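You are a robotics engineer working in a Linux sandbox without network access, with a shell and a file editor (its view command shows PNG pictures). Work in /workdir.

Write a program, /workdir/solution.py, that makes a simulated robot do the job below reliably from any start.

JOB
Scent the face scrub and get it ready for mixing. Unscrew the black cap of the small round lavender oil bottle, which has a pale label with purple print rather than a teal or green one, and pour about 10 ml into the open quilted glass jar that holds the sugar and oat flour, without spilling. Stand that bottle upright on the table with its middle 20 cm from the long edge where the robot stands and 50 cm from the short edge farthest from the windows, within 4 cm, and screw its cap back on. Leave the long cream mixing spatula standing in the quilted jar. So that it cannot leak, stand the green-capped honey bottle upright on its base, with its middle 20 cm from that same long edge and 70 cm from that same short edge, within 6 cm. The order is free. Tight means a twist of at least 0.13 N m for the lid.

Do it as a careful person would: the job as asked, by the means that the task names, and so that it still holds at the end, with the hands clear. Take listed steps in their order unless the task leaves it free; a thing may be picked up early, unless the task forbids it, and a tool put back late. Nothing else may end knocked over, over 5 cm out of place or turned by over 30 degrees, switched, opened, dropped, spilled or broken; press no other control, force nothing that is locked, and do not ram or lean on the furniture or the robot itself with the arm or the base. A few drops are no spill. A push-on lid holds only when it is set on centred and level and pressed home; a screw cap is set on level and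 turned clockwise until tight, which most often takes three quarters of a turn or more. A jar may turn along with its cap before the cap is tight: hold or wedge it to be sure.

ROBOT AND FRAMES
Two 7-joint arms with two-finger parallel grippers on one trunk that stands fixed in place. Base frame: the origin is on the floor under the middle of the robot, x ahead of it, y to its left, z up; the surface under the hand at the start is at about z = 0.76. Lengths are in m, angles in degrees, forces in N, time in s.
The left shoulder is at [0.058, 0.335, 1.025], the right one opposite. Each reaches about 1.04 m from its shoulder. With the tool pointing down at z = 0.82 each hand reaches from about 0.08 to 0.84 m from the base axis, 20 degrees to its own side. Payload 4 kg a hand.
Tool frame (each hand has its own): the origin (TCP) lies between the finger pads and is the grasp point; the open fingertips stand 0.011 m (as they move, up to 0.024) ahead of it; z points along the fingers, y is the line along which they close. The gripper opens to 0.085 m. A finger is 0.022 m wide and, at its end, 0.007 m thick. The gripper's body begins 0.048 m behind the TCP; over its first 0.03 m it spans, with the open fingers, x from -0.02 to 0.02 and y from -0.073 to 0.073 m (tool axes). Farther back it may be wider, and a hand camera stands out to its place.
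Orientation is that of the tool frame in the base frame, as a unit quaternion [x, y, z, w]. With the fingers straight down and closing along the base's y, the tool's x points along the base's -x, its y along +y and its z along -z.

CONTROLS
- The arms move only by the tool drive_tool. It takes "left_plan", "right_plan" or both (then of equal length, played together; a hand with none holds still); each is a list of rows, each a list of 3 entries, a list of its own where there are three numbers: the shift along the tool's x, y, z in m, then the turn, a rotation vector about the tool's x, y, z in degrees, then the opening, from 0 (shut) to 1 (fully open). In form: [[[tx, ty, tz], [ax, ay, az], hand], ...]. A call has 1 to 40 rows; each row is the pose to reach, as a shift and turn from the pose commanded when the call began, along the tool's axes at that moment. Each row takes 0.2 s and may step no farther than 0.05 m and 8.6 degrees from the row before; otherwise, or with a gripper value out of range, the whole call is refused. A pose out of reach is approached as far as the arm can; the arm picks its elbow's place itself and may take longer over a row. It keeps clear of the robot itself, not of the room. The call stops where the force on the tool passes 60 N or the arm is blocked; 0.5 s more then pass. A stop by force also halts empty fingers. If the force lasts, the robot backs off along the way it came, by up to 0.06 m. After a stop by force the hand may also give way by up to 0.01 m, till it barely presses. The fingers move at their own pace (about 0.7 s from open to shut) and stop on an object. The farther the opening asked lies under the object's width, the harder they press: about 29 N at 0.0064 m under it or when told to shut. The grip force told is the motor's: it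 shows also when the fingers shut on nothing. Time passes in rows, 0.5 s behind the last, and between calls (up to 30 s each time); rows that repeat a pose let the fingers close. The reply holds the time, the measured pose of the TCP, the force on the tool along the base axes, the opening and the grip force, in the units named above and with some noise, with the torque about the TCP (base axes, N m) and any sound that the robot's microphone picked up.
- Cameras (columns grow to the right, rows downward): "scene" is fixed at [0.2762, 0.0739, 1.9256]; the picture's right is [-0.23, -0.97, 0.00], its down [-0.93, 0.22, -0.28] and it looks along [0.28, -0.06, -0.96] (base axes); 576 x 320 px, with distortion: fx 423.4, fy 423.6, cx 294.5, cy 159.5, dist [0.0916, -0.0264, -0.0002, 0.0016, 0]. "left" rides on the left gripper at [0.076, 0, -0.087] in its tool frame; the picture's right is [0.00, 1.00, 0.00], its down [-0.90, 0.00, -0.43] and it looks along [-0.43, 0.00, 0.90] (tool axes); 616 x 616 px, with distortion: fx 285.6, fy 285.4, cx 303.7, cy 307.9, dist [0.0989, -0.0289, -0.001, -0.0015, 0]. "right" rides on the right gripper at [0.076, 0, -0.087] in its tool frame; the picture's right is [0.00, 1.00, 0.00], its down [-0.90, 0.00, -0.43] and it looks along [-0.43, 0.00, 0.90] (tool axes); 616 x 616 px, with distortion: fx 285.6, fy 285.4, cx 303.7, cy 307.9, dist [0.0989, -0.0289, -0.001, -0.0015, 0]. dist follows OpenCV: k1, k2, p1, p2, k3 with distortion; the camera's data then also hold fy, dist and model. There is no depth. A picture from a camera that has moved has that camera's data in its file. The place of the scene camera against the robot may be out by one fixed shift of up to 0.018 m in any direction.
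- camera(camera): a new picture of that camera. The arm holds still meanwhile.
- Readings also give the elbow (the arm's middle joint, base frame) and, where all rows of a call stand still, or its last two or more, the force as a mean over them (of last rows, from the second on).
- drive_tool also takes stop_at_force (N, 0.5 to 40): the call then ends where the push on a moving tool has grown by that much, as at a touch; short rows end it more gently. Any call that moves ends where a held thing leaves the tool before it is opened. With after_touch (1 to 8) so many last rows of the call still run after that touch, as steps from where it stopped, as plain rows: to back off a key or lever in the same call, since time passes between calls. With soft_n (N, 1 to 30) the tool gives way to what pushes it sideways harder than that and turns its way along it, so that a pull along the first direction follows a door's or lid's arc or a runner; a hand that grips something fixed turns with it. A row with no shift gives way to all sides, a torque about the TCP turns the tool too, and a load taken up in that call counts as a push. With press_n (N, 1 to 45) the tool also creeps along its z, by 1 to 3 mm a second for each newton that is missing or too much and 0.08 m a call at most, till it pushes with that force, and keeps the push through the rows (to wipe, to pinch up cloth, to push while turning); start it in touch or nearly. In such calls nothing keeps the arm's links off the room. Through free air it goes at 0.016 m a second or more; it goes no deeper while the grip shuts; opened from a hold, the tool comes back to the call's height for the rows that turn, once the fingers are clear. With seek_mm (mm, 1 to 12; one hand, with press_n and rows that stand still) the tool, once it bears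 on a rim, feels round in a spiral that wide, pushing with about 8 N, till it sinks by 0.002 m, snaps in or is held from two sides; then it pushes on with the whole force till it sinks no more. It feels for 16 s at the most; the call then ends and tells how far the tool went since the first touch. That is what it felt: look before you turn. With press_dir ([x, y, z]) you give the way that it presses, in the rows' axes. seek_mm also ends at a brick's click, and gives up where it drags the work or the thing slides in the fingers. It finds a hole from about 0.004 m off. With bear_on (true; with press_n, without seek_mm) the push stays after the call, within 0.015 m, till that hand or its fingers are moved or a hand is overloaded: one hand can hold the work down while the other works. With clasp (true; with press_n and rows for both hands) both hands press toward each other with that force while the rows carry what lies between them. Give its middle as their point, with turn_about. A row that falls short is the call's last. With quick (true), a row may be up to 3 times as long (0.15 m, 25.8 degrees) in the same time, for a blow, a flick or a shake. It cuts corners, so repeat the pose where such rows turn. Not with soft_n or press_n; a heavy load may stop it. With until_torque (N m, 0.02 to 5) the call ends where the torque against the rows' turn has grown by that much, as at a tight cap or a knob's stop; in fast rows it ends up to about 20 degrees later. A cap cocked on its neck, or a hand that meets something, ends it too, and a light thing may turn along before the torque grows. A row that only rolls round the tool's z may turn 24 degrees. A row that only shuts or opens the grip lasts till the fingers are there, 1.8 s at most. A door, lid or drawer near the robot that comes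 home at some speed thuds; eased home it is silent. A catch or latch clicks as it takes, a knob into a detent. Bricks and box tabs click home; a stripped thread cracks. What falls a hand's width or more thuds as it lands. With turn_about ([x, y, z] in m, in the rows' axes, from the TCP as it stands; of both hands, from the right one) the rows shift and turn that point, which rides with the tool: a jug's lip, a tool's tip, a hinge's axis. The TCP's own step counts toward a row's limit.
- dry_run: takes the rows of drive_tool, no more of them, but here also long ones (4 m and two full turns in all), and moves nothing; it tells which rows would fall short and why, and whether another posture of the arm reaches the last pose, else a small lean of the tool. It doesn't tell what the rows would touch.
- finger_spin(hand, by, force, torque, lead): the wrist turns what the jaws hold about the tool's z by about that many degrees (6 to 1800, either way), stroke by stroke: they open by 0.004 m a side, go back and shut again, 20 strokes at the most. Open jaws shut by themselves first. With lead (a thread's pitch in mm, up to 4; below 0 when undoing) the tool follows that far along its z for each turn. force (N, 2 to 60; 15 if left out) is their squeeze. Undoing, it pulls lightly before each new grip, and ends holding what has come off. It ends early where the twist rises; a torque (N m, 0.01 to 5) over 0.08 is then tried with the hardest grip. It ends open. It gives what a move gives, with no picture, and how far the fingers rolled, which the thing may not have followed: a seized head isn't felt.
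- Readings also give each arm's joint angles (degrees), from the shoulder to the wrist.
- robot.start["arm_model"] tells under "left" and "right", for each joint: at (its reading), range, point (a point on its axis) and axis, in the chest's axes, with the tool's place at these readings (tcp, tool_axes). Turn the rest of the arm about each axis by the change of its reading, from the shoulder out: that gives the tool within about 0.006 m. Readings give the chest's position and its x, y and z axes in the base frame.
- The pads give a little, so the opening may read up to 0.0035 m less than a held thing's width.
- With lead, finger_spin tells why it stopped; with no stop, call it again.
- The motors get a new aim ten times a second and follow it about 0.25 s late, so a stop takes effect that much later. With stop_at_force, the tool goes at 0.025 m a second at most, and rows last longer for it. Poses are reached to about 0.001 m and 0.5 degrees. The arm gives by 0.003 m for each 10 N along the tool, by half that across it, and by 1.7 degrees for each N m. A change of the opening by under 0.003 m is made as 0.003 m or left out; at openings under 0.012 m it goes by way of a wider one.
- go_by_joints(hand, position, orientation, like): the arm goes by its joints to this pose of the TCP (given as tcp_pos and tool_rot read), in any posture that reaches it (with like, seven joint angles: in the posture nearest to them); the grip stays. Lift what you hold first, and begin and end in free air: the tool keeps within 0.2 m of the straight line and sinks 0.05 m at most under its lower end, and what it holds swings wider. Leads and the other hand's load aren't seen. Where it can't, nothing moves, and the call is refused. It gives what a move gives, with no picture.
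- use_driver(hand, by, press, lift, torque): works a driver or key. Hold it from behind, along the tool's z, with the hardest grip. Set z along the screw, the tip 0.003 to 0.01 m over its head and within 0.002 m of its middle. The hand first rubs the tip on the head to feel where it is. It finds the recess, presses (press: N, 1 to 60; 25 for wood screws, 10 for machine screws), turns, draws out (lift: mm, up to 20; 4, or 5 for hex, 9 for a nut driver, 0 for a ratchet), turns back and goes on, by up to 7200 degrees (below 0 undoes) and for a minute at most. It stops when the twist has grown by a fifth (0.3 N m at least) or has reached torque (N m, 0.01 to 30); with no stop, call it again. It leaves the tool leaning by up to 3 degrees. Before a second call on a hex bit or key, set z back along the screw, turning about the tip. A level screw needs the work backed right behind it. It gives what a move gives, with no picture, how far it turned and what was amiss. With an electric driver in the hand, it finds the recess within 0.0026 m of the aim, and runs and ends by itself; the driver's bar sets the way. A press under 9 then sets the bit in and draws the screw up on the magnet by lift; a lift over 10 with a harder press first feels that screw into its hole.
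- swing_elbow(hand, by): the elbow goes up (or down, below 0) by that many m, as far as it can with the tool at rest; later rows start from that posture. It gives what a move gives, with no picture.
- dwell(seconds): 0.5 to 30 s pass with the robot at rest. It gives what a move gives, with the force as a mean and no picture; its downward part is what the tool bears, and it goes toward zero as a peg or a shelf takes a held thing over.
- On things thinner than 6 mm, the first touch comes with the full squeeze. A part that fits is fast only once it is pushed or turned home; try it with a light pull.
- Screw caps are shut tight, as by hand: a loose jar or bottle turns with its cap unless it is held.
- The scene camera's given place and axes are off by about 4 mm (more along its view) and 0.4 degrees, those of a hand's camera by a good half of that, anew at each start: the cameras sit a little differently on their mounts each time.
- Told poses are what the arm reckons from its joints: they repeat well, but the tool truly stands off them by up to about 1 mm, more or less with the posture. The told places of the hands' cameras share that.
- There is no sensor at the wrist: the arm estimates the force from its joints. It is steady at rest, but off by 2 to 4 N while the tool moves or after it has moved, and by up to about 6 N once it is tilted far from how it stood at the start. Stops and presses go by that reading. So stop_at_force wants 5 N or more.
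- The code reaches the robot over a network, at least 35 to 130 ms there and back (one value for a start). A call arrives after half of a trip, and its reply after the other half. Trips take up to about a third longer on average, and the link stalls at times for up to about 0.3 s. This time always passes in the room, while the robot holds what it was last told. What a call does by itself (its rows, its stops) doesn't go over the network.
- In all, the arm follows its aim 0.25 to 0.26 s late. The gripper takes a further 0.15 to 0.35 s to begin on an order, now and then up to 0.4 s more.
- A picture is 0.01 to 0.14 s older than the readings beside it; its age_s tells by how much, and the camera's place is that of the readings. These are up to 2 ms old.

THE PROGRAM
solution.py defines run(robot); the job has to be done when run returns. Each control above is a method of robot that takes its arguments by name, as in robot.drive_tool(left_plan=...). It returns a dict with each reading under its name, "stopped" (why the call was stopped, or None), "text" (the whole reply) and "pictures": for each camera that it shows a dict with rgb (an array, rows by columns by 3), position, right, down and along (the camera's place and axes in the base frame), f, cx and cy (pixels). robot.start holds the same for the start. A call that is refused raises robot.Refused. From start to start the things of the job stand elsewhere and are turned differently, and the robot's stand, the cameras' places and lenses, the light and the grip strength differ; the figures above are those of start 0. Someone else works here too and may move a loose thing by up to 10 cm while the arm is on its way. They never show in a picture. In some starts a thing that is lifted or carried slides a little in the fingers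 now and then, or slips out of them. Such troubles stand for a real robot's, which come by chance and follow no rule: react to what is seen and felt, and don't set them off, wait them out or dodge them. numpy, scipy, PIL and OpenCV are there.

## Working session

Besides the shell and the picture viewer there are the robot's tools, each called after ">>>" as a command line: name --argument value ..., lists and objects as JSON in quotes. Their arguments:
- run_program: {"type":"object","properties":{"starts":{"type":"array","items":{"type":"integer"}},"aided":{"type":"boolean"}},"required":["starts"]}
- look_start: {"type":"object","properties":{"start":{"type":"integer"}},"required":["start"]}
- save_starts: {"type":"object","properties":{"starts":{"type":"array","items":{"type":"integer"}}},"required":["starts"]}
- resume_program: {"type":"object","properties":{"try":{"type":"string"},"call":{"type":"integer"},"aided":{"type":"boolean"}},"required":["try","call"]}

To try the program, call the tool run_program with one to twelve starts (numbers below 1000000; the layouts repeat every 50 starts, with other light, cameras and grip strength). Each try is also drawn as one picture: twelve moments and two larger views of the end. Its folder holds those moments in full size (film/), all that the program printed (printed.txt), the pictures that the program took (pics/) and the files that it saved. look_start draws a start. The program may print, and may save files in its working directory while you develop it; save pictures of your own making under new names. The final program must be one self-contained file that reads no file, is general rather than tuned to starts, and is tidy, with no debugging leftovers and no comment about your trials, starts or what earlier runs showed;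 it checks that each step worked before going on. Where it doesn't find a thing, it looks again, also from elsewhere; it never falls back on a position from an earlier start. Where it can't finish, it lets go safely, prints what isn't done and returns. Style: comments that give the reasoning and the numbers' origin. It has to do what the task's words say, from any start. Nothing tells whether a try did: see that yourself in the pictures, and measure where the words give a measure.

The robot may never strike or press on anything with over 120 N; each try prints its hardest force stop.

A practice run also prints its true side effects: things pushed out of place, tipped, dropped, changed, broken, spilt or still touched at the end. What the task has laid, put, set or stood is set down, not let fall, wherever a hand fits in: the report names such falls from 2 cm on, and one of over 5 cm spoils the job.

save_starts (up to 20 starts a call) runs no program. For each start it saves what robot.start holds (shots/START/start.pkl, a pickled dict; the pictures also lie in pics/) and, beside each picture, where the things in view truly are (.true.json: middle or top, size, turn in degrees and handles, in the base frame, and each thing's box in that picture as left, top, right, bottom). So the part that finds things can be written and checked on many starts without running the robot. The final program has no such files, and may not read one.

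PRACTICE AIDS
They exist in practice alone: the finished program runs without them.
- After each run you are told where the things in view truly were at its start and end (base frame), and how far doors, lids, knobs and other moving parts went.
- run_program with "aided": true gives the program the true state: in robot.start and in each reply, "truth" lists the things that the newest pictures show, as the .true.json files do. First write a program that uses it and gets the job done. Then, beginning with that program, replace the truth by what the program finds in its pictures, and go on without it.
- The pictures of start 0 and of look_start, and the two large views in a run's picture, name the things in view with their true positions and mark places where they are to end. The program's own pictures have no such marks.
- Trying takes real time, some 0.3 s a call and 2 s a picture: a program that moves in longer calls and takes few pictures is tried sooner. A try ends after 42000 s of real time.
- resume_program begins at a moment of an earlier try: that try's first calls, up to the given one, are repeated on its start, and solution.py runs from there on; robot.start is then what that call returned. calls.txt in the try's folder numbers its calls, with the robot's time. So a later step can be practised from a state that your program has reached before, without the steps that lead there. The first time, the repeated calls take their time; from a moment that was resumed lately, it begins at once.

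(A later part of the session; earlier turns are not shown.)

```bash
cd /workdir; cut -c1-230 runs/017_start1/printed.txt
```

```text
#1 t6 drive r move<travel<go<outlook p[0.4201, -0.2999, 1.1003] w0.0853 F[-0.9, 1.1, 0.1] q[0, -7, -5, 107, 1, 61, -6] 
#2 pic 001_outlook_r [('lavender', [0.785, 0.365, 0.8], -80.0, 0), ('quilted ', [0.94, 0.091, 0.811], 142.0, 0), ('mixing s', [0.58, -0.157, 0.762], 87.0, 0), ('honey bo', [0.766, 0.091, 0.788], -66.0, 90)]
#3 t8 drive r move<travel<go<outlook p[0.5197, -0.1395, 1.0791] w0.0853 F[-2.6, -0.4, -1.3] q[12, 5, -29, 116, 62, 36, -85] 
#4 pic 002_outlook_r [('lavender', [0.785, 0.365, 0.8], -80.0, 0), ('quilted ', [0.94, 0.091, 0.811], 142.0, 0), ('mixing s', [0.58, -0.157, 0.762], 87.0, 0), ('honey bo', [0.766, 0.091, 0.788], -66.0, 90)]
#5 t14 drive l move<travel<go<outlook p[0.4001, 0.4503, 1.1003] w0.0853 F[1.1, -0.7, 0.4] q[16, 11, 43, 86, -6, 90, 27] 
#6 pic 003_outlook_l [('lavender', [0.785, 0.365, 0.8], -80.0, 0), ('quilted ', [0.94, 0.091, 0.811], 142.0, 0), ('mixing s', [0.58, -0.157, 0.762], 87.0, 0), ('honey bo', [0.766, 0.091, 0.788], -66.0, 90)]
#7 t17 drive l move<travel<go<outlook p[0.46, 0.2997, 1.0587] w0.0853 F[1.0, -1.0, 1.3] q[17, -11, 6, 130, 23, 22, -28] 
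#8 pic 004_outlook_l [('lavender', [0.785, 0.365, 0.8], -80.0, 0), ('quilted ', [0.94, 0.091, 0.811], 142.0, 0), ('mixing s', [0.58, -0.157, 0.762], 87.0, 0), ('honey bo', [0.766, 0.091, 0.788], -66.0, 90)]
#9 t19 drive l move<travel<go<park p[0.4196, 0.4197, 1.0998] w0.0853 F[0.2, -2.2, 1.4] q[28, -9, 40, 106, 1, 61, 13] 
#10 t20 drive r move<travel<open_oil<do_oil p[0.5197, -0.1398, 1.0793] w0.0705 F[-1.6, 0.6, -1.6] q[12, 5, -29, 116, 62, 36, -85] 
#11 t27 go_by r go_by_joints<travel<open_oil<do_oil p[0.4837, -0.219, 1.0395] w0.0705 F[0.2, -0.1, -1.5] q[-31, 41, -2, 122, 100, -92, -16] 
#12 t28 drive r move<travel<open_oil<do_oil p[0.4844, -0.2185, 0.9814] w0.0705 F[-1.3, -1.4, -1.1] q[-31, 50, -2, 122, 100, -90, -8] 
#13 t32 drive l move<travel<hover_over<open_oil p[0.766, 0.3662, 0.9082] w0.0473 F[1.7, -0.9, 1.7] q[10, 54, 35, 54, -32, 66, 17] 
#14 pic 005_hover_over_l [('lavender', [0.785, 0.365, 0.8], -80.0, 0), ('quilted ', [0.94, 0.091, 0.811], 142.0, 0), ('mixing s', [0.58, -0.157, 0.762], 87.0, 0), ('honey bo', [0.766, 0.091, 0.788], -66.0, 90)]
#15 t33 drive l move<hover_over<open_oil<do_oil p[0.7661, 0.3642, 0.9093] w0.0473 F[1.4, -0.6, -0.2] q[11, 54, 37, 54, -34, 66, 17] 
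#16 t36 drive l move<take<open_oil<do_oil p[0.781, 0.3648, 0.8453] w0.0473 F[1.3, -1.2, -1.7] q[11, 59, 35, 54, -35, 60, 17] 
#17 pic 006_take_l [('lavender', [0.785, 0.365, 0.8], -80.0, 0), ('quilted ', [0.94, 0.091, 0.811], 142.0, 0), ('mixing s', [0.58, -0.157, 0.762], 87.0, 0), ('honey bo', [0.766, 0.091, 0.788], -66.0, 90)]
#18 t38 drive l grip<take<open_oil<do_oil p[0.7816, 0.3649, 0.8457] w0.0235 F[1.3, -0.3, 0.5] q[10, 59, 35, 54, -35, 61, 17] 
#19 t40 drive l move<carry<open_oil<do_oil p[0.7807, 0.3644, 0.9773] w0.0235 F[2.6, -1.7, -1.5] q[8, 54, 36, 40, -31, 78, 12] 
#20 pic 007_carry_l [('lavender', [0.785, 0.365, 0.932], -80.0, 1), ('quilted ', [0.94, 0.091, 0.811], 142.0, 0), ('mixing s', [0.58, -0.157, 0.762], 87.0, 0), ('honey bo', [0.766, 0.091, 0.788], -66.0, 90), ('lid', [0.785, 0.366,
#21 t44 drive l move<carry<open_oil<do_oil p[0.5174, 0.0814, 0.9792] w0.0235 F[0.2, -2.3, 1.6] q[55, 25, 38, 93, -18, 53, 7] 
#22 pic 008_carry_l [('lavender', [0.522, 0.08, 0.934], -103.0, 2), ('quilted ', [0.94, 0.091, 0.811], 142.0, 0), ('mixing s', [0.58, -0.157, 0.762], 87.0, 0), ('honey bo', [0.766, 0.091, 0.788], -66.0, 90), ('lid', [0.522, 0.081,
#23 t44 drive l move<carry<open_oil<do_oil p[0.5168, 0.0811, 0.9703] w0.0235 F[1.4, -1.8, 0.7] q[55, 26, 37, 94, -19, 52, 7] 
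#24 pic 009_carry_l [('lavender', [0.521, 0.08, 0.925], -103.0, 2), ('quilted ', [0.94, 0.091, 0.811], 142.0, 0), ('mixing s', [0.58, -0.157, 0.762], 87.0, 0), ('honey bo', [0.766, 0.091, 0.788], -66.0, 90), ('lid', [0.521, 0.081,
#25 t47 drive r move<open_oil<do_oil p[0.4841, -0.0195, 0.9012] w0.0705 F[-0.9, -0.6, -1.4] q[-7, 66, -14, 126, 70, -82, 15] 
#26 pic 010_open_oil_r [('lavender', [0.521, 0.08, 0.925], -103.0, 2), ('quilted ', [0.94, 0.091, 0.811], 142.0, 0), ('mixing s', [0.58, -0.157, 0.762], 87.0, 0), ('honey bo', [0.766, 0.091, 0.788], -66.0, 90), ('lid', [0.521, 0.0
#27 t49 drive r move<open_oil<do_oil p[0.5182, 0.0763, 0.9008] w0.0705 F[-2.2, -3.3, -1.8] q[3, 66, -20, 117, 57, -76, 11] 
#28 t50 drive r move<settle<open_oil<do_oil p[0.518, 0.075, 0.9011] w0.0705 F[-1.7, -2.1, -1.8] q[3, 66, -20, 117, 57, -76, 11] 
#29 t52 drive r grip<open_oil<do_oil p[0.5186, 0.0746, 0.9011] w0.0312 F[-0.7, -3.1, -1.8] q[3, 66, -20, 117, 57, -76, 11] 
#30 t54 drive l grip<open_oil<do_oil p[0.517, 0.0816, 0.9706] w0.0473 F[-0.5, -0.6, 0.5] q[55, 25, 37, 95, -19, 51, 7] 
#31 t54 drive l move<open_oil<do_oil p[0.5206, 0.0791, 1.0109] w0.0473 F[1.6, -0.3, 1.5] q[45, 32, 29, 72, -15, 79, 3] 
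#32 pic 011_open_oil_r [('lavender', [0.52, 0.081, 0.925], -103.0, 2), ('quilted ', [0.94, 0.091, 0.811], 142.0, 0), ('mixing s', [0.58, -0.157, 0.762], 87.0, 0), ('honey bo', [0.766, 0.091, 0.788], -66.0, 90), ('lid', [0.52, 0.08
#33 pic 012_open_oil_l [('lavender', [0.52, 0.081, 0.925], -103.0, 2), ('quilted ', [0.94, 0.091, 0.811], 142.0, 0), ('mixing s', [0.58, -0.157, 0.762], 87.0, 0), ('honey bo', [0.766, 0.091, 0.788], -66.0, 90), ('lid', [0.52, 0.08
#34 t56 drive l move<open_oil<do_oil p[0.5198, 0.0803, 0.9704] w0.0473 F[2.2, -1.4, 1.1] q[44, 34, 27, 77, -16, 74, 4] 
#35 t58 drive l grip<open_oil<do_oil p[0.5197, 0.0804, 0.9706] w0.0232 F[1.9, -0.9, 1.1] q[44, 34, 27, 77, -16, 74, 4] 
#36 pic 013_open_oil_r [('lavender', [0.52, 0.08, 0.925], -102.0, 1), ('quilted ', [0.94, 0.091, 0.811], 142.0, 0), ('mixing s', [0.58, -0.157, 0.762], 87.0, 0), ('honey bo', [0.766, 0.091, 0.788], -66.0, 90), ('lid', [0.52, 0.081
#37 t91 finge l open_oil<do_oil p[0.518, 0.08, 0.978] w0.0232 F[-0.3, -2.1, 1.4] q[60, 42, 62, 77, -37, 82, -171] fingers rolled: -371.0 | strokes: 4 | stopped: it has come off its thread and is still held
#38 t93 drive l move<open_oil<do_oil p[0.5181, 0.0804, 1.0183] w0.0232 F[1.4, -1.5, 1.8] q[59, 40, 62, 72, -35, 88, -173] 
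#39 pic 014_open_oil_r [('lavender', [0.52, 0.08, 0.926], -101.0, 0), ('quilted ', [0.94, 0.091, 0.811], 142.0, 0), ('mixing s', [0.58, -0.157, 0.762], 87.0, 0), ('honey bo', [0.766, 0.091, 0.788], -66.0, 90), ('lid', [0.519, 0.08
#40 pic 015_open_oil_l [('lavender', [0.52, 0.08, 0.926], -101.0, 0), ('quilted ', [0.94, 0.091, 0.811], 142.0, 0), ('mixing s', [0.58, -0.157, 0.762], 87.0, 0), ('honey bo', [0.766, 0.091, 0.788], -66.0, 90), ('lid', [0.519, 0.08
#41 t95 drive l move<open_oil<do_oil p[0.5181, 0.0808, 1.0205] w0.0232 F[0.1, -1.5, 1.6] q[62, 66, 112, 72, -72, 118, -176] left hand out of reach, approached as far as the arm can: row 4 (row 4: joint 6, 7 at its end (1 is at the
Traceback (most recent call last):
  File "solution.py", line 1030, in run
    _run(DevRobot(robot))
    ~~~~^^^^^^^^^^^^^^^^^
  File "solution.py", line 976, in run
    job.do_oil()
    ~~~~~~~~~~^^
  File "solution.py", line 827, in do_oil
    pair = self.open_oil(holder)
  File "solution.py", line 737, in open_oil
    capper.move(Pose(off.place + UP * 0.06, upright.axes))
    ~~~~~~~~~~~^^^^^^^^^^^^^^^^^^^^^^^^^^^^^^^^^^^^^^^^^^^
  File "solution.py", line 303, in move
    raise Trouble(f'the {self.name} hand ended {distance:.3f} m and {angle:.0f} '
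<run_path>.Trouble: the left hand ended 0.018 m and 146 degrees off its aim (no stop was told)
```

```bash
cd /workdir; ls; wc -l src/*; cat src/a_head.py
```

```text
crop.py
dev
pics
pk.py
runs
sheet.py
shots
show.py
solution.py
src
start0
t1.py
v
  331 src/a_head.py
   24 src/b_stub.py
  118 src/c_move.py
  511 src/d_job.py
   48 src/z_dev.py
 1032 total
"""Scent the face scrub, stand the spatula in it and stand the honey bottle up.

One hand holds the lavender bottle in the air while the other unscrews its cap and keeps
it. The oil is dosed by its level: the bottle is tipped to the angle at which it retains
10 ml less than it holds. Then come the spatula and the honey. Each thing is found with the
hands' cameras, looked at again just before it is touched, and checked after it is let go.

Lengths are in m, angles in degrees, places in the base frame. The sizes of the things and
of the hand were measured with the cameras and the fingers.
"""
import itertools
from collections import namedtuple
from types import SimpleNamespace

import cv2
import numpy as np
from scipy.spatial.distance import cdist
from scipy.spatial.transform import Rotation

UP = np.array([0.0, 0.0, 1.0])
TABLE = 0.76
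CRUISE = 0.885              # 2 cm over the tallest of the bottles, jars and tubs within reach

# From the task: distances from the near long edge and from the short edge away from the
# windows, which is the one on the robot's left.
OIL_GOAL = (0.20, 0.50)
HONEY_GOAL = (0.20, 0.70)
DOSE = 10.0                 # ml

# Each long thing has a frame of its own whose x points up when the thing stands.
# The oil bottle's origin is the middle of its base.
OIL_RADIUS, MOUTH, LIP_RADIUS = 0.016, 0.080, 0.009
CAP_RADIUS, CAP_FOOT, CAP_TOP = 0.012, 0.065, 0.083
JAR_RADIUS, JAR_HEIGHT = 0.033, 0.101
# The spatula's and the honey bottle's origins are their middles.
SPATULA_HALF, SPATULA_THICK = 0.0875, 0.005
HONEY_BASE, HONEY_TOP, HONEY_WIDE, HONEY_THICK = -0.089, 0.100, 0.076, 0.056


class Trouble(Exception):
    """A step did not work; the message tells what was seen or felt."""


# ---------------------------------------------------------------------------- geometry

def unit(vector):
    return np.asarray(vector, float) / np.linalg.norm(vector)


def heading(azimuth):
    return np.array([np.cos(np.radians(azimuth)), np.sin(np.radians(azimuth)), 0.0])


def azimuth_of(vector):
    return np.degrees(np.arctan2(vector[1], vector[0]))


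def over(place, height):
    """The point at that height above the table, over a place."""
    return np.array([place[0], place[1], TABLE + height])


def apart(a, b):
    """The distance of two places as seen from above."""
    return np.hypot(a[0] - b[0], a[1] - b[1])


def turn(vector):
    return Rotation.from_rotvec(vector, degrees=True).as_matrix()


def turn_vector(matrix):
    return Rotation.from_matrix(matrix).as_rotvec(degrees=True)


def aim(azimuth, dip, roll=0.0):
    """Axes whose z points to the azimuth and dips below the horizon, with x on its upper side.

    For a hand, x is the camera's side. A long thing stands at dip 0 and lies at dip 90.
    """
    cos, sin = np.cos(np.radians(dip)), np.sin(np.radians(dip))
    z = heading(azimuth) * cos - UP * sin
    x = heading(azimuth) * sin + UP * cos
    return np.c_[x, np.cross(z, x), z] @ turn([0, 0, roll])


def pitch(angle):
    """The turn about the line between the pads that makes a hand dip more by that angle."""
    return turn([0, -angle, 0])


class Pose:
    def __init__(self, place, axes):
        self.place, self.axes = np.asarray(place, float), axes

    def __mul__(self, other):
        return Pose(self.carry(other.place), self.axes @ other.axes)

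    def inverse(self):
        return Pose(-self.place @ self.axes, self.axes.T)

    def carry(self, points):
        return np.asarray(points) @ self.axes.T + self.place

    def moved(self, shift):
        return Pose(self.place + shift, self.axes)

    def raised(self, height):
        return self.moved(UP * height)

    def backed(self, distance):
        return self.moved(-self.axes[:, 2] * distance)

    def gap_to(self, other):
        return (np.linalg.norm(other.place - self.place),
                np.linalg.norm(turn_vector(other.axes @ self.axes.T)))


def in_steps(start, poses, step, swing):
    """The way from start through the poses, cut into steps no longer than step and swing."""
    way = []
    for pose in poses:
        shift, angle = pose.place - start.place, turn_vector(pose.axes @ start.axes.T)
        count = int(np.ceil(max(np.linalg.norm(shift) / step, np.linalg.norm(angle) / swing, 1)))
        shares = np.arange(1, count + 1) / count
        way += [Pose(start.place + shift * share, part @ start.axes)
                for share, part in zip(shares, turn(np.outer(shares, angle)))]
        start = pose
    return way


def by_quarters(start, end):
    """The way to end in quarter turns at most, which fixes the direction of a half turn."""
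    return in_steps(start, [end], np.inf, 90)


def rod(start, end, radius):
    """Balls (x, y, z, radius) that fill a rod."""
    count = 2 + int(np.linalg.norm(np.subtract(end, start)) / max(radius * 0.7, 0.008))
    return np.c_[np.linspace(start, end, count), np.full(count, radius)]


def carried(pose, balls):
    return np.c_[pose.carry(balls[:, :3]), balls[:, 3]]


def room_to_posts(balls, posts):
    """The least gap between balls and upright posts (x, y, radius, height of the top)."""
    if not len(posts):
        return np.inf
    posts = np.asarray(posts)
    beside = np.linalg.norm(balls[:, None, :2] - posts[:, :2], axis=2) - posts[:, 2]
    above = balls[:, None, 2] - posts[:, 3]
    gap = np.where((beside > 0) & (above > 0), np.hypot(beside, above), np.maximum(beside, above))
    return (gap - balls[:, 3:]).min()


def lowest(balls):
    return (balls[:, 2] - balls[:, 3]).min()


# -------------------------------------------------------------------------------- arms

FULL_OPENING = 0.085


def fingertip(width):
    """How far the fingertips stand ahead of the TCP; they swing on links 0.057 m long."""
    return 0.024 - 0.057 + np.sqrt(0.057 ** 2 - (width / 2 - 0.005) ** 2)


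def hand_balls(width):
    """The hand up to the wrist, in the tool frame, with the fingers that far apart."""
    half, tip = width / 2, fingertip(width)
    parts = [rod([0, 0, -0.068], [0, 0, -0.09], 0.024), rod([0, 0, -0.125], [0, 0, -0.2], 0.042),
             rod([0, 0, -0.22], [0, 0, -0.31], 0.048),
             rod([0.081, 0, -0.098], [0.04, 0, -0.115], 0.022),                  # camera
             rod([0.062, -0.03, -0.155], [0.062, 0.03, -0.155], 0.02),           # box behind it
             rod([-0.038, 0, -0.094], [-0.038, 0, -0.11], 0.02)]                 # box underneath
    for x, y in itertools.product((-1, 1), repeat=2):
        knuckle = [x * 0.007, y * (half + 0.022), tip - 0.048]
        parts += [rod([x * 0.011, y * half, tip], [x * 0.011, y * (half + 0.007), tip], 0.0),
                  rod([x * 0.008, y * (half + 0.005), tip - 0.006],
                      [x * 0.008, y * (half + 0.011), tip - 0.035], 0.003),
                  rod(knuckle, [x * 0.007, y * (0.058 + half * 0.15), -0.078], 0.008)]
    return np.concatenate(parts)


class Arm:
    """One arm: its last readings, a model of its joints, and the calls that move it."""

    def __init__(self, robot, name):
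        self.robot, self.name = robot, name
        self.side = 1 if name == 'left' else -1
        model, chest = robot.start['arm_model'][name], np.array(robot.start['chest position'])
        self.rest, self.limits = np.array(model['at']), np.array(model['range'])
        self.pivots = np.array(model['point']) + chest
        self.shafts = np.array([unit(axis) for axis in model['axis']])
        self.rest_pose = Pose(np.array(model['tcp']) + chest,
                              turn(turn_vector(np.array(model['tool_axes']).T)))
        self.shoulder = self.pivots[1]
        self.load = None        # balls in the tool frame that stand for what the hand holds
        self.read(robot.start)
        self.opening = min(1.0, self.width / FULL_OPENING)

    def read(self, reply):
        self.pose = Pose(reply[self.name + '_tcp_pos'],
                         Rotation.from_quat(reply[self.name + '_tool_rot']).as_matrix())
        self.joints = np.array(reply[self.name + '_joint angles'], float)
        self.width = reply[self.name + '_gripper_width']
        return reply

    def bearing(self, place):
        """The azimuth of a place as seen from the shoulder."""
        return azimuth_of(np.asarray(place)[:2] - self.shoulder[:2])

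    def shape(self):
        hand = hand_balls(self.width)
        return hand if self.load is None else np.r_[hand, self.load]

    def whole(self, joints, shape):
        """Balls in the base frame for the arm in a posture, with a hand of that shape."""
        pose, pivots, _ = self.linkage(joints)
        return np.r_[carried(pose, shape), rod(pivots[5], pivots[3], 0.05),
                     rod(pivots[3], pivots[1], 0.055)]

    def linkage(self, joints):
        """The tool's pose and each joint's place and axis in a posture."""
        turns = turn(self.shafts * (joints - self.rest)[:, None])
        axes, shift, pivots, shafts = np.eye(3), np.zeros(3), [], []
        for pivot, shaft, joint_turn in zip(self.pivots, self.shafts, turns):
            pivots.append(axes @ pivot + shift)
            shafts.append(axes @ shaft)
            axes = axes @ joint_turn
            shift = pivots[-1] - axes @ pivot
        return Pose(shift, axes) * self.rest_pose, np.array(pivots), np.array(shafts)

    def toward(self, joints, goal, elbow_lift=0.0):
        """One step of least joint motion to the goal, as the robot's own controller takes it."""
        pose, pivots, shafts = self.linkage(joints)
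        lever = 0.3             # the hand's length weighs turns against shifts
        error = np.r_[goal.place - pose.place,
                      lever * np.radians(turn_vector(goal.axes @ pose.axes.T))]
        jacobian = np.r_[np.cross(shafts, pose.place - pivots).T, lever * shafts.T]
        inverse = np.linalg.solve(jacobian @ jacobian.T + 1e-4 * np.eye(6), jacobian).T
        lift = np.r_[np.cross(shafts[:3], pivots[3] - pivots[:3])[:, 2] * elbow_lift, np.zeros(4)]
        change = np.degrees(lift + inverse @ (error - jacobian @ lift))
        return joints + change / max(1.0, np.abs(change).max() / 20), np.linalg.norm(error)

    def is_easy(self, joints):
        """No joint is near its limit and the elbow is not quite straight."""
        return (joints[3] > 10 and (joints > self.limits[:, 0] + 4).all()
                and (joints < self.limits[:, 1] - 4).all())

    def may_reach(self, poses):
        """A quick test: the wrist, 0.31 m behind the TCP, lies within the elbow's range."""
        return all(0.26 < np.linalg.norm(pose.backed(0.3095).place - self.shoulder) < 0.731
                   for pose in poses)

    def postures_for(self, pose):
        """Joint angles for the pose: elbow up first, then swung to either side."""
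        bends = (30.0, -40.0) if pose.axes[2, 2] < -0.6 else (-40.0, 30.0)
        for swing, bend in itertools.product((0, 40, -40), bends):
            joints = np.array([0, 20, 0, 100, 0, bend, 0.0])
            for count in range(50):
                joints, error = self.toward(joints, pose, 0.5 if count < 40 else 0.0)
                joints[2] += swing * (count == 40)
            joints = (joints + 180) % 360 - 180
            if error < 0.001 and self.is_easy(joints):
                yield joints

    def follow(self, joints, poses):
        """The postures the arm would pass through on that way, or None if it would stick."""
        postures = []
        for pose in in_steps(self.linkage(joints)[0], poses, 0.025, 5):
            for _ in range(4):
                joints, error = self.toward(joints, pose)
                if error < 0.008:
                    break
            if error >= 0.008 or not self.is_easy(joints):
                return None
            postures.append(joints)
        return postures

    def drive(self, rows, **options):
        return self.read(self.robot.drive_tool(**{self.name + '_plan': rows}, **options))

    def move(self, *poses, step=0.04, swing=8.0, opening=None, touch=None):
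        """Go through the poses, one step each 0.2 s. With touch, tell whether it was felt."""
        if opening is not None:
            self.opening = opening
        options = {'stop_at_force': touch} if touch else {}
        way = in_steps(self.pose, poses, step, swing)
        while way:
            part, way = way[:40], way[40:]
            rows = [self.pose.inverse() * pose for pose in part]
            stopped = self.drive([[row.place.tolist(), turn_vector(row.axes).tolist(), self.opening]
                                  for row in rows], **options)['stopped']
            if stopped and touch:
                return True
            distance, angle = self.pose.gap_to(part[-1])
            if stopped or distance > 0.015 or angle > 5:
                raise Trouble(f'the {self.name} hand ended {distance:.3f} m and {angle:.0f} '
                              f'degrees off its aim ({stopped or "no stop was told"})')
            way = in_steps(self.pose, way[:1], 0.049, 8.5) + way[1:]
        return False

    def settle(self, pose):
        """Take out what a long move has left of an error."""
        distance, angle = self.pose.gap_to(pose)
        if distance > 0.001 or angle > 0.7:
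            self.move(pose)

    def grip(self, opening):
        self.opening = opening
        self.drive([[[0, 0, 0], [0, 0, 0], opening]])
        if opening > 0:
            self.load = None

    def holds(self, least, most):
        return self.opening == 0 and least < self.width < most

    def go_by_joints(self, pose, joints):
        try:
            reply = self.robot.go_by_joints(
                hand=self.name, position=pose.place.tolist(), like=joints.tolist(),
                orientation=Rotation.from_matrix(pose.axes).as_quat().tolist())
        except self.robot.Refused as refusal:
            raise Trouble(f'the {self.name} arm would not change its posture: {refusal}')
        if self.read(reply)['stopped']:
            raise Trouble(reply['stopped'])
```

```bash
cd /workdir; cat src/b_stub.py src/c_move.py src/z_dev.py
```

```text
class View:
    def __init__(self, picture, arm): pass
def _t(name): return TRUTH.get(name)
def find_corner(views, near=None):
    if 'corner' not in TRUTH:
        TRUTH['corner'] = np.array(_t('honey bottle')['centre']) - [0.766 - 0.35, -0.009 - 0.65, 0.028]
    return Pose(TRUTH['corner'], np.eye(3))
def find_jar(views, near=None):
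    t = _t('quilted glass jar'); return t and Pose(over(t['centre'], 0), aim(0, 0))
def find_oil(views, near=None):
    t = _t('lavender oil bottle'); return t and Pose(over(t['centre'], 0), aim(0, 0))
def find_spatula(views, near=None):
    t = _t('mixing spatula'); return t and Pose(over(t['centre'], 0.0025), aim(t['yaw'] + 180, 90))
def find_honey(views, near=None):
    t = _t('honey bottle'); return t and Pose(over(t['centre'], 0.028), aim(t['yaw'] + 90, 90))
def find_other_bottles(views, oil):
    c = TRUTH['corner'] - [0.35, 0.65, 0]
    return [(c[0] + 0.75, c[1] + 0.335, 0.016, 0.843), (c[0] + 0.71, c[1] + 0.195, 0.022, 0.865)]
def fit_held_bottle(views, held): return held
def oil_volume(views, held): return 27.0
def tilt_to_keep(v): return 83.0
FINDERS = {'corner': find_corner, 'jar': find_jar, 'oil': find_oil, 'spatula': find_spatula, 'honey': find_honey}


# ---------------------------------------------------------------------------- planning

# A stretch of a plan: the poses, the balls of hand and load, the things that may be touched,
# the height under which nothing may go, and the least gap to everything else.
Leg = namedtuple('Leg', 'poses shape touches floor margin', defaults=((), -np.inf, 0.012))


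class Workspace:
    """Both arms and what stands around them. Finds ways that the joints allow and that are clear."""

    def __init__(self, robot):
        self.robot = robot
        self.left, self.right = Arm(robot, 'left'), Arm(robot, 'right')
        self.posts = {'trunk': [(0.0, 0.0, 0.17, 1.0)]}

    def other(self, arm):
        return self.left if arm is self.right else self.right

    def obstacles(self, leg):
        return np.array([post for name, group in self.posts.items() if name not in leg.touches
                         for post in group])

    def is_promising(self, arm, legs):
        """A quick test of the legs' corners, for reach and with the hand alone."""
        return all(arm.may_reach(leg.poses) for leg in legs) and all(
            room_to_posts(carried(pose, leg.shape), self.obstacles(leg)) >= leg.margin
            for leg in legs for pose in leg.poses)

    def is_clear(self, arm, postures, leg):
        posts, other = self.obstacles(leg), self.other(arm)
        rival = other.whole(other.joints, other.shape())
        for joints in postures:
            balls = arm.whole(joints, leg.shape)
            if lowest(balls) < leg.floor or room_to_posts(balls, posts) < leg.margin:
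                return False
            if 'arm' not in leg.touches and (cdist(balls[:, :3], rival[:, :3])
                                             - balls[:, 3:] - rival[:, 3]).min() < 0.02:
                return False
        return True

    def works(self, arm, joints, legs):
        """Whether the arm can go through the legs from that posture without touching anything."""
        for leg in legs:
            postures = arm.follow(joints, leg.poses)
            if postures is None or not self.is_clear(arm, postures, leg):
                return False
            joints = postures[-1]
        return True

    @staticmethod
    def cruising(pose, shape, extra=0.0):
        """The pose, raised if need be so that the hand and its load clear everything."""
        return pose.raised(max(0.0, CRUISE + 0.002 + extra - lowest(carried(pose, shape))))

    @staticmethod
    def gate(arm, pose):
        """A pose high above, in easy reach, for a change of posture that may sink by 0.05 m."""
        high = pose.raised(max(0.0, 1.04 - pose.place[2]))
        poses = [high.moved(-heading(arm.bearing(pose.place)) * pull)
                 for pull in (0.0, 0.06, 0.12, 0.18, -0.06)]
        return next((pose for pose in poses if arm.may_reach([pose, pose.raised(0.03)])), high)

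    def way_to(self, arm, legs, near=False):
        """How to get to the start of the legs so that they work: a list of moves, or None."""
        goal, shape, touches = legs[0].poses[0], arm.shape(), legs[0].touches
        if near or apart(arm.pose.place, goal.place) < 0.03:
            if self.works(arm, arm.joints, [legs[0]._replace(poses=[goal], shape=shape)] + legs):
                return [(goal, None)]
        for extra in (0.0, 0.04, 0.09):
            rise, arrive = (self.cruising(pose, shape, extra) for pose in (arm.pose, goal))
            level = by_quarters(rise, arrive)
            across = [Leg([rise], shape, tuple(self.posts) + ('arm',)),
                      Leg(level, shape, (), CRUISE - 0.015), Leg([goal], shape, touches)]
            if self.works(arm, arm.joints, across + legs):
                return [(pose, None) for pose in [rise, *level, goal]]
        if arm.load is not None:
            return None
        leave = [self.cruising(arm.pose, shape), self.gate(arm, arm.pose)]
        enter = [self.gate(arm, goal), self.cruising(goal, shape), goal]
        before = (arm.follow(arm.joints, leave) or [arm.joints])[-1]
        for joints in arm.postures_for(enter[0]):
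            if (self.works(arm, joints, [Leg(enter, shape, touches)] + legs)
                    and self.is_clear(arm, np.linspace(before, joints, 20), Leg([], shape, (), CRUISE))):
                return ([(pose, None) for pose in leave] + [(enter[0], joints)]
                        + [(pose, None) for pose in enter[1:]])
        return None

    @staticmethod
    def travel(arm, way, opening=None):
        for by_joints, moves in itertools.groupby(way, lambda move: move[1] is not None):
            moves = list(moves)
            if by_joints:
                arm.go_by_joints(*moves[0])
            else:
                arm.move(*[pose for pose, _ in moves], opening=opening)

    def choose(self, plans, near=False):
        """The first of the plans that works, with the way to its start, or None."""
        for plan in plans:
            if self.is_promising(plan.arm, plan.legs):
                plan.way = self.way_to(plan.arm, plan.legs, near)
                if plan.way:
                    return plan
        return None

    def go(self, arm, *poses):
        """Take the hand to the first of the poses that it can get to."""
        plan = self.choose(SimpleNamespace(arm=arm, legs=[Leg([pose], arm.shape())]) for pose in poses)
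        if plan is None:
            raise Trouble(f'the {arm.name} hand has no clear way to {poses[0].place.round(2)}')
        self.travel(arm, plan.way)

    def park(self, arm):
        """High up on its own side, where the hand is out of the other's way and of all things."""
        self.go(arm, *[Pose([x, arm.side * 0.42, 1.1], aim(azimuth, dip))
                       for x, dip, azimuth in itertools.product((0.42, 0.5), (70, 90), (0, 60, -60))])


# ======================= development wrapper (never part of the final program)
import pickle, sys, time, traceback
TRUTH = {}
class DevRobot:
    def __init__(self, robot):
        self._r, self.start, self.Refused, self.n, self.k, self.last = robot, robot.start, robot.Refused, 0, 0, dict(robot.start)
        self._truth(robot.start)
    def _truth(self, reply):
        t = reply.get('truth', [])
        if isinstance(t, dict): t = t.get('things', t)
        for x in t:
            name = x['name']
            if name == 'lid':
                name = 'lid%d' % round(x['centre'][1] * 20)
            TRUTH[name] = x
    def __getattr__(self, name):
        def call(**kw):
            f = sys._getframe(1); st = []
            while f and f.f_code.co_name not in ('run', '_run'):
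                if f.f_code.co_name not in ('drive', 'look', '<listcomp>', '<genexpr>', '<lambda>'): st.append(f.f_code.co_name)
                f = f.f_back
            reply = getattr(self._r, name)(**kw); self.n += 1
            self._truth(reply)
            if name == 'camera':
                self.k += 1; c = kw['camera']; pic = dict(reply['pictures'][c])
                pic['rgb'] = cv2.imencode('.png', np.ascontiguousarray(pic['rgb']))[1]
                tag = '%03d_%s_%s' % (self.k, st[0] if st else 'x', c[0])
                pickle.dump({'pic': pic, 'camera': c, 'stack': st, 'truth': reply.get('truth'), 'all': dict(TRUTH), 'call': self.n,
                             'read': {k: v for k, v in self.last.items() if k not in ('pictures', 'text', 'truth')}}, open(tag + '.pkl', 'wb'))
                mine = [(x['name'][:8], x['centre'], x['yaw'], x['tilt']) for x in reply.get('truth') or [] if 'centre' in x and x['name'][:5] in ('laven', 'mixin', 'quilt', 'lid') + (('honey',) if x['name'] == 'honey bottle' else ()) and (x['name'] != 'lid' or x['centre'][2] > 0.84)]
                print('#%d pic %s' % (self.n, tag), mine if VERBOSE else '')
            else:
                self.last.update(reply)
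                h = kw.get('hand') or ('left' if 'left_plan' in kw else 'right')
                extra = [l for l in reply['text'].split('\n') if not l.startswith(('left_', 'right_', 'chest', 'clock', 'left joints', 'right joints'))]
                print('#%d t%.0f %s %s %s p%s w%.4f F%s q%s %s' % (self.n, reply['clock'], name[:5], h[0], '<'.join(st[:4]), np.round(reply[h + '_tcp_pos'], 4).tolist(), reply[h + '_gripper_width'],
                      reply[h + '_ft_force'], np.round(reply[h + '_joint angles']).astype(int).tolist(), ' | '.join(extra)[:260]))
            return reply
        return call
VERBOSE = True
_run = run
def run(robot):
    try:
        _run(DevRobot(robot))
    except Exception:
        traceback.print_exc(file=sys.stdout)
```

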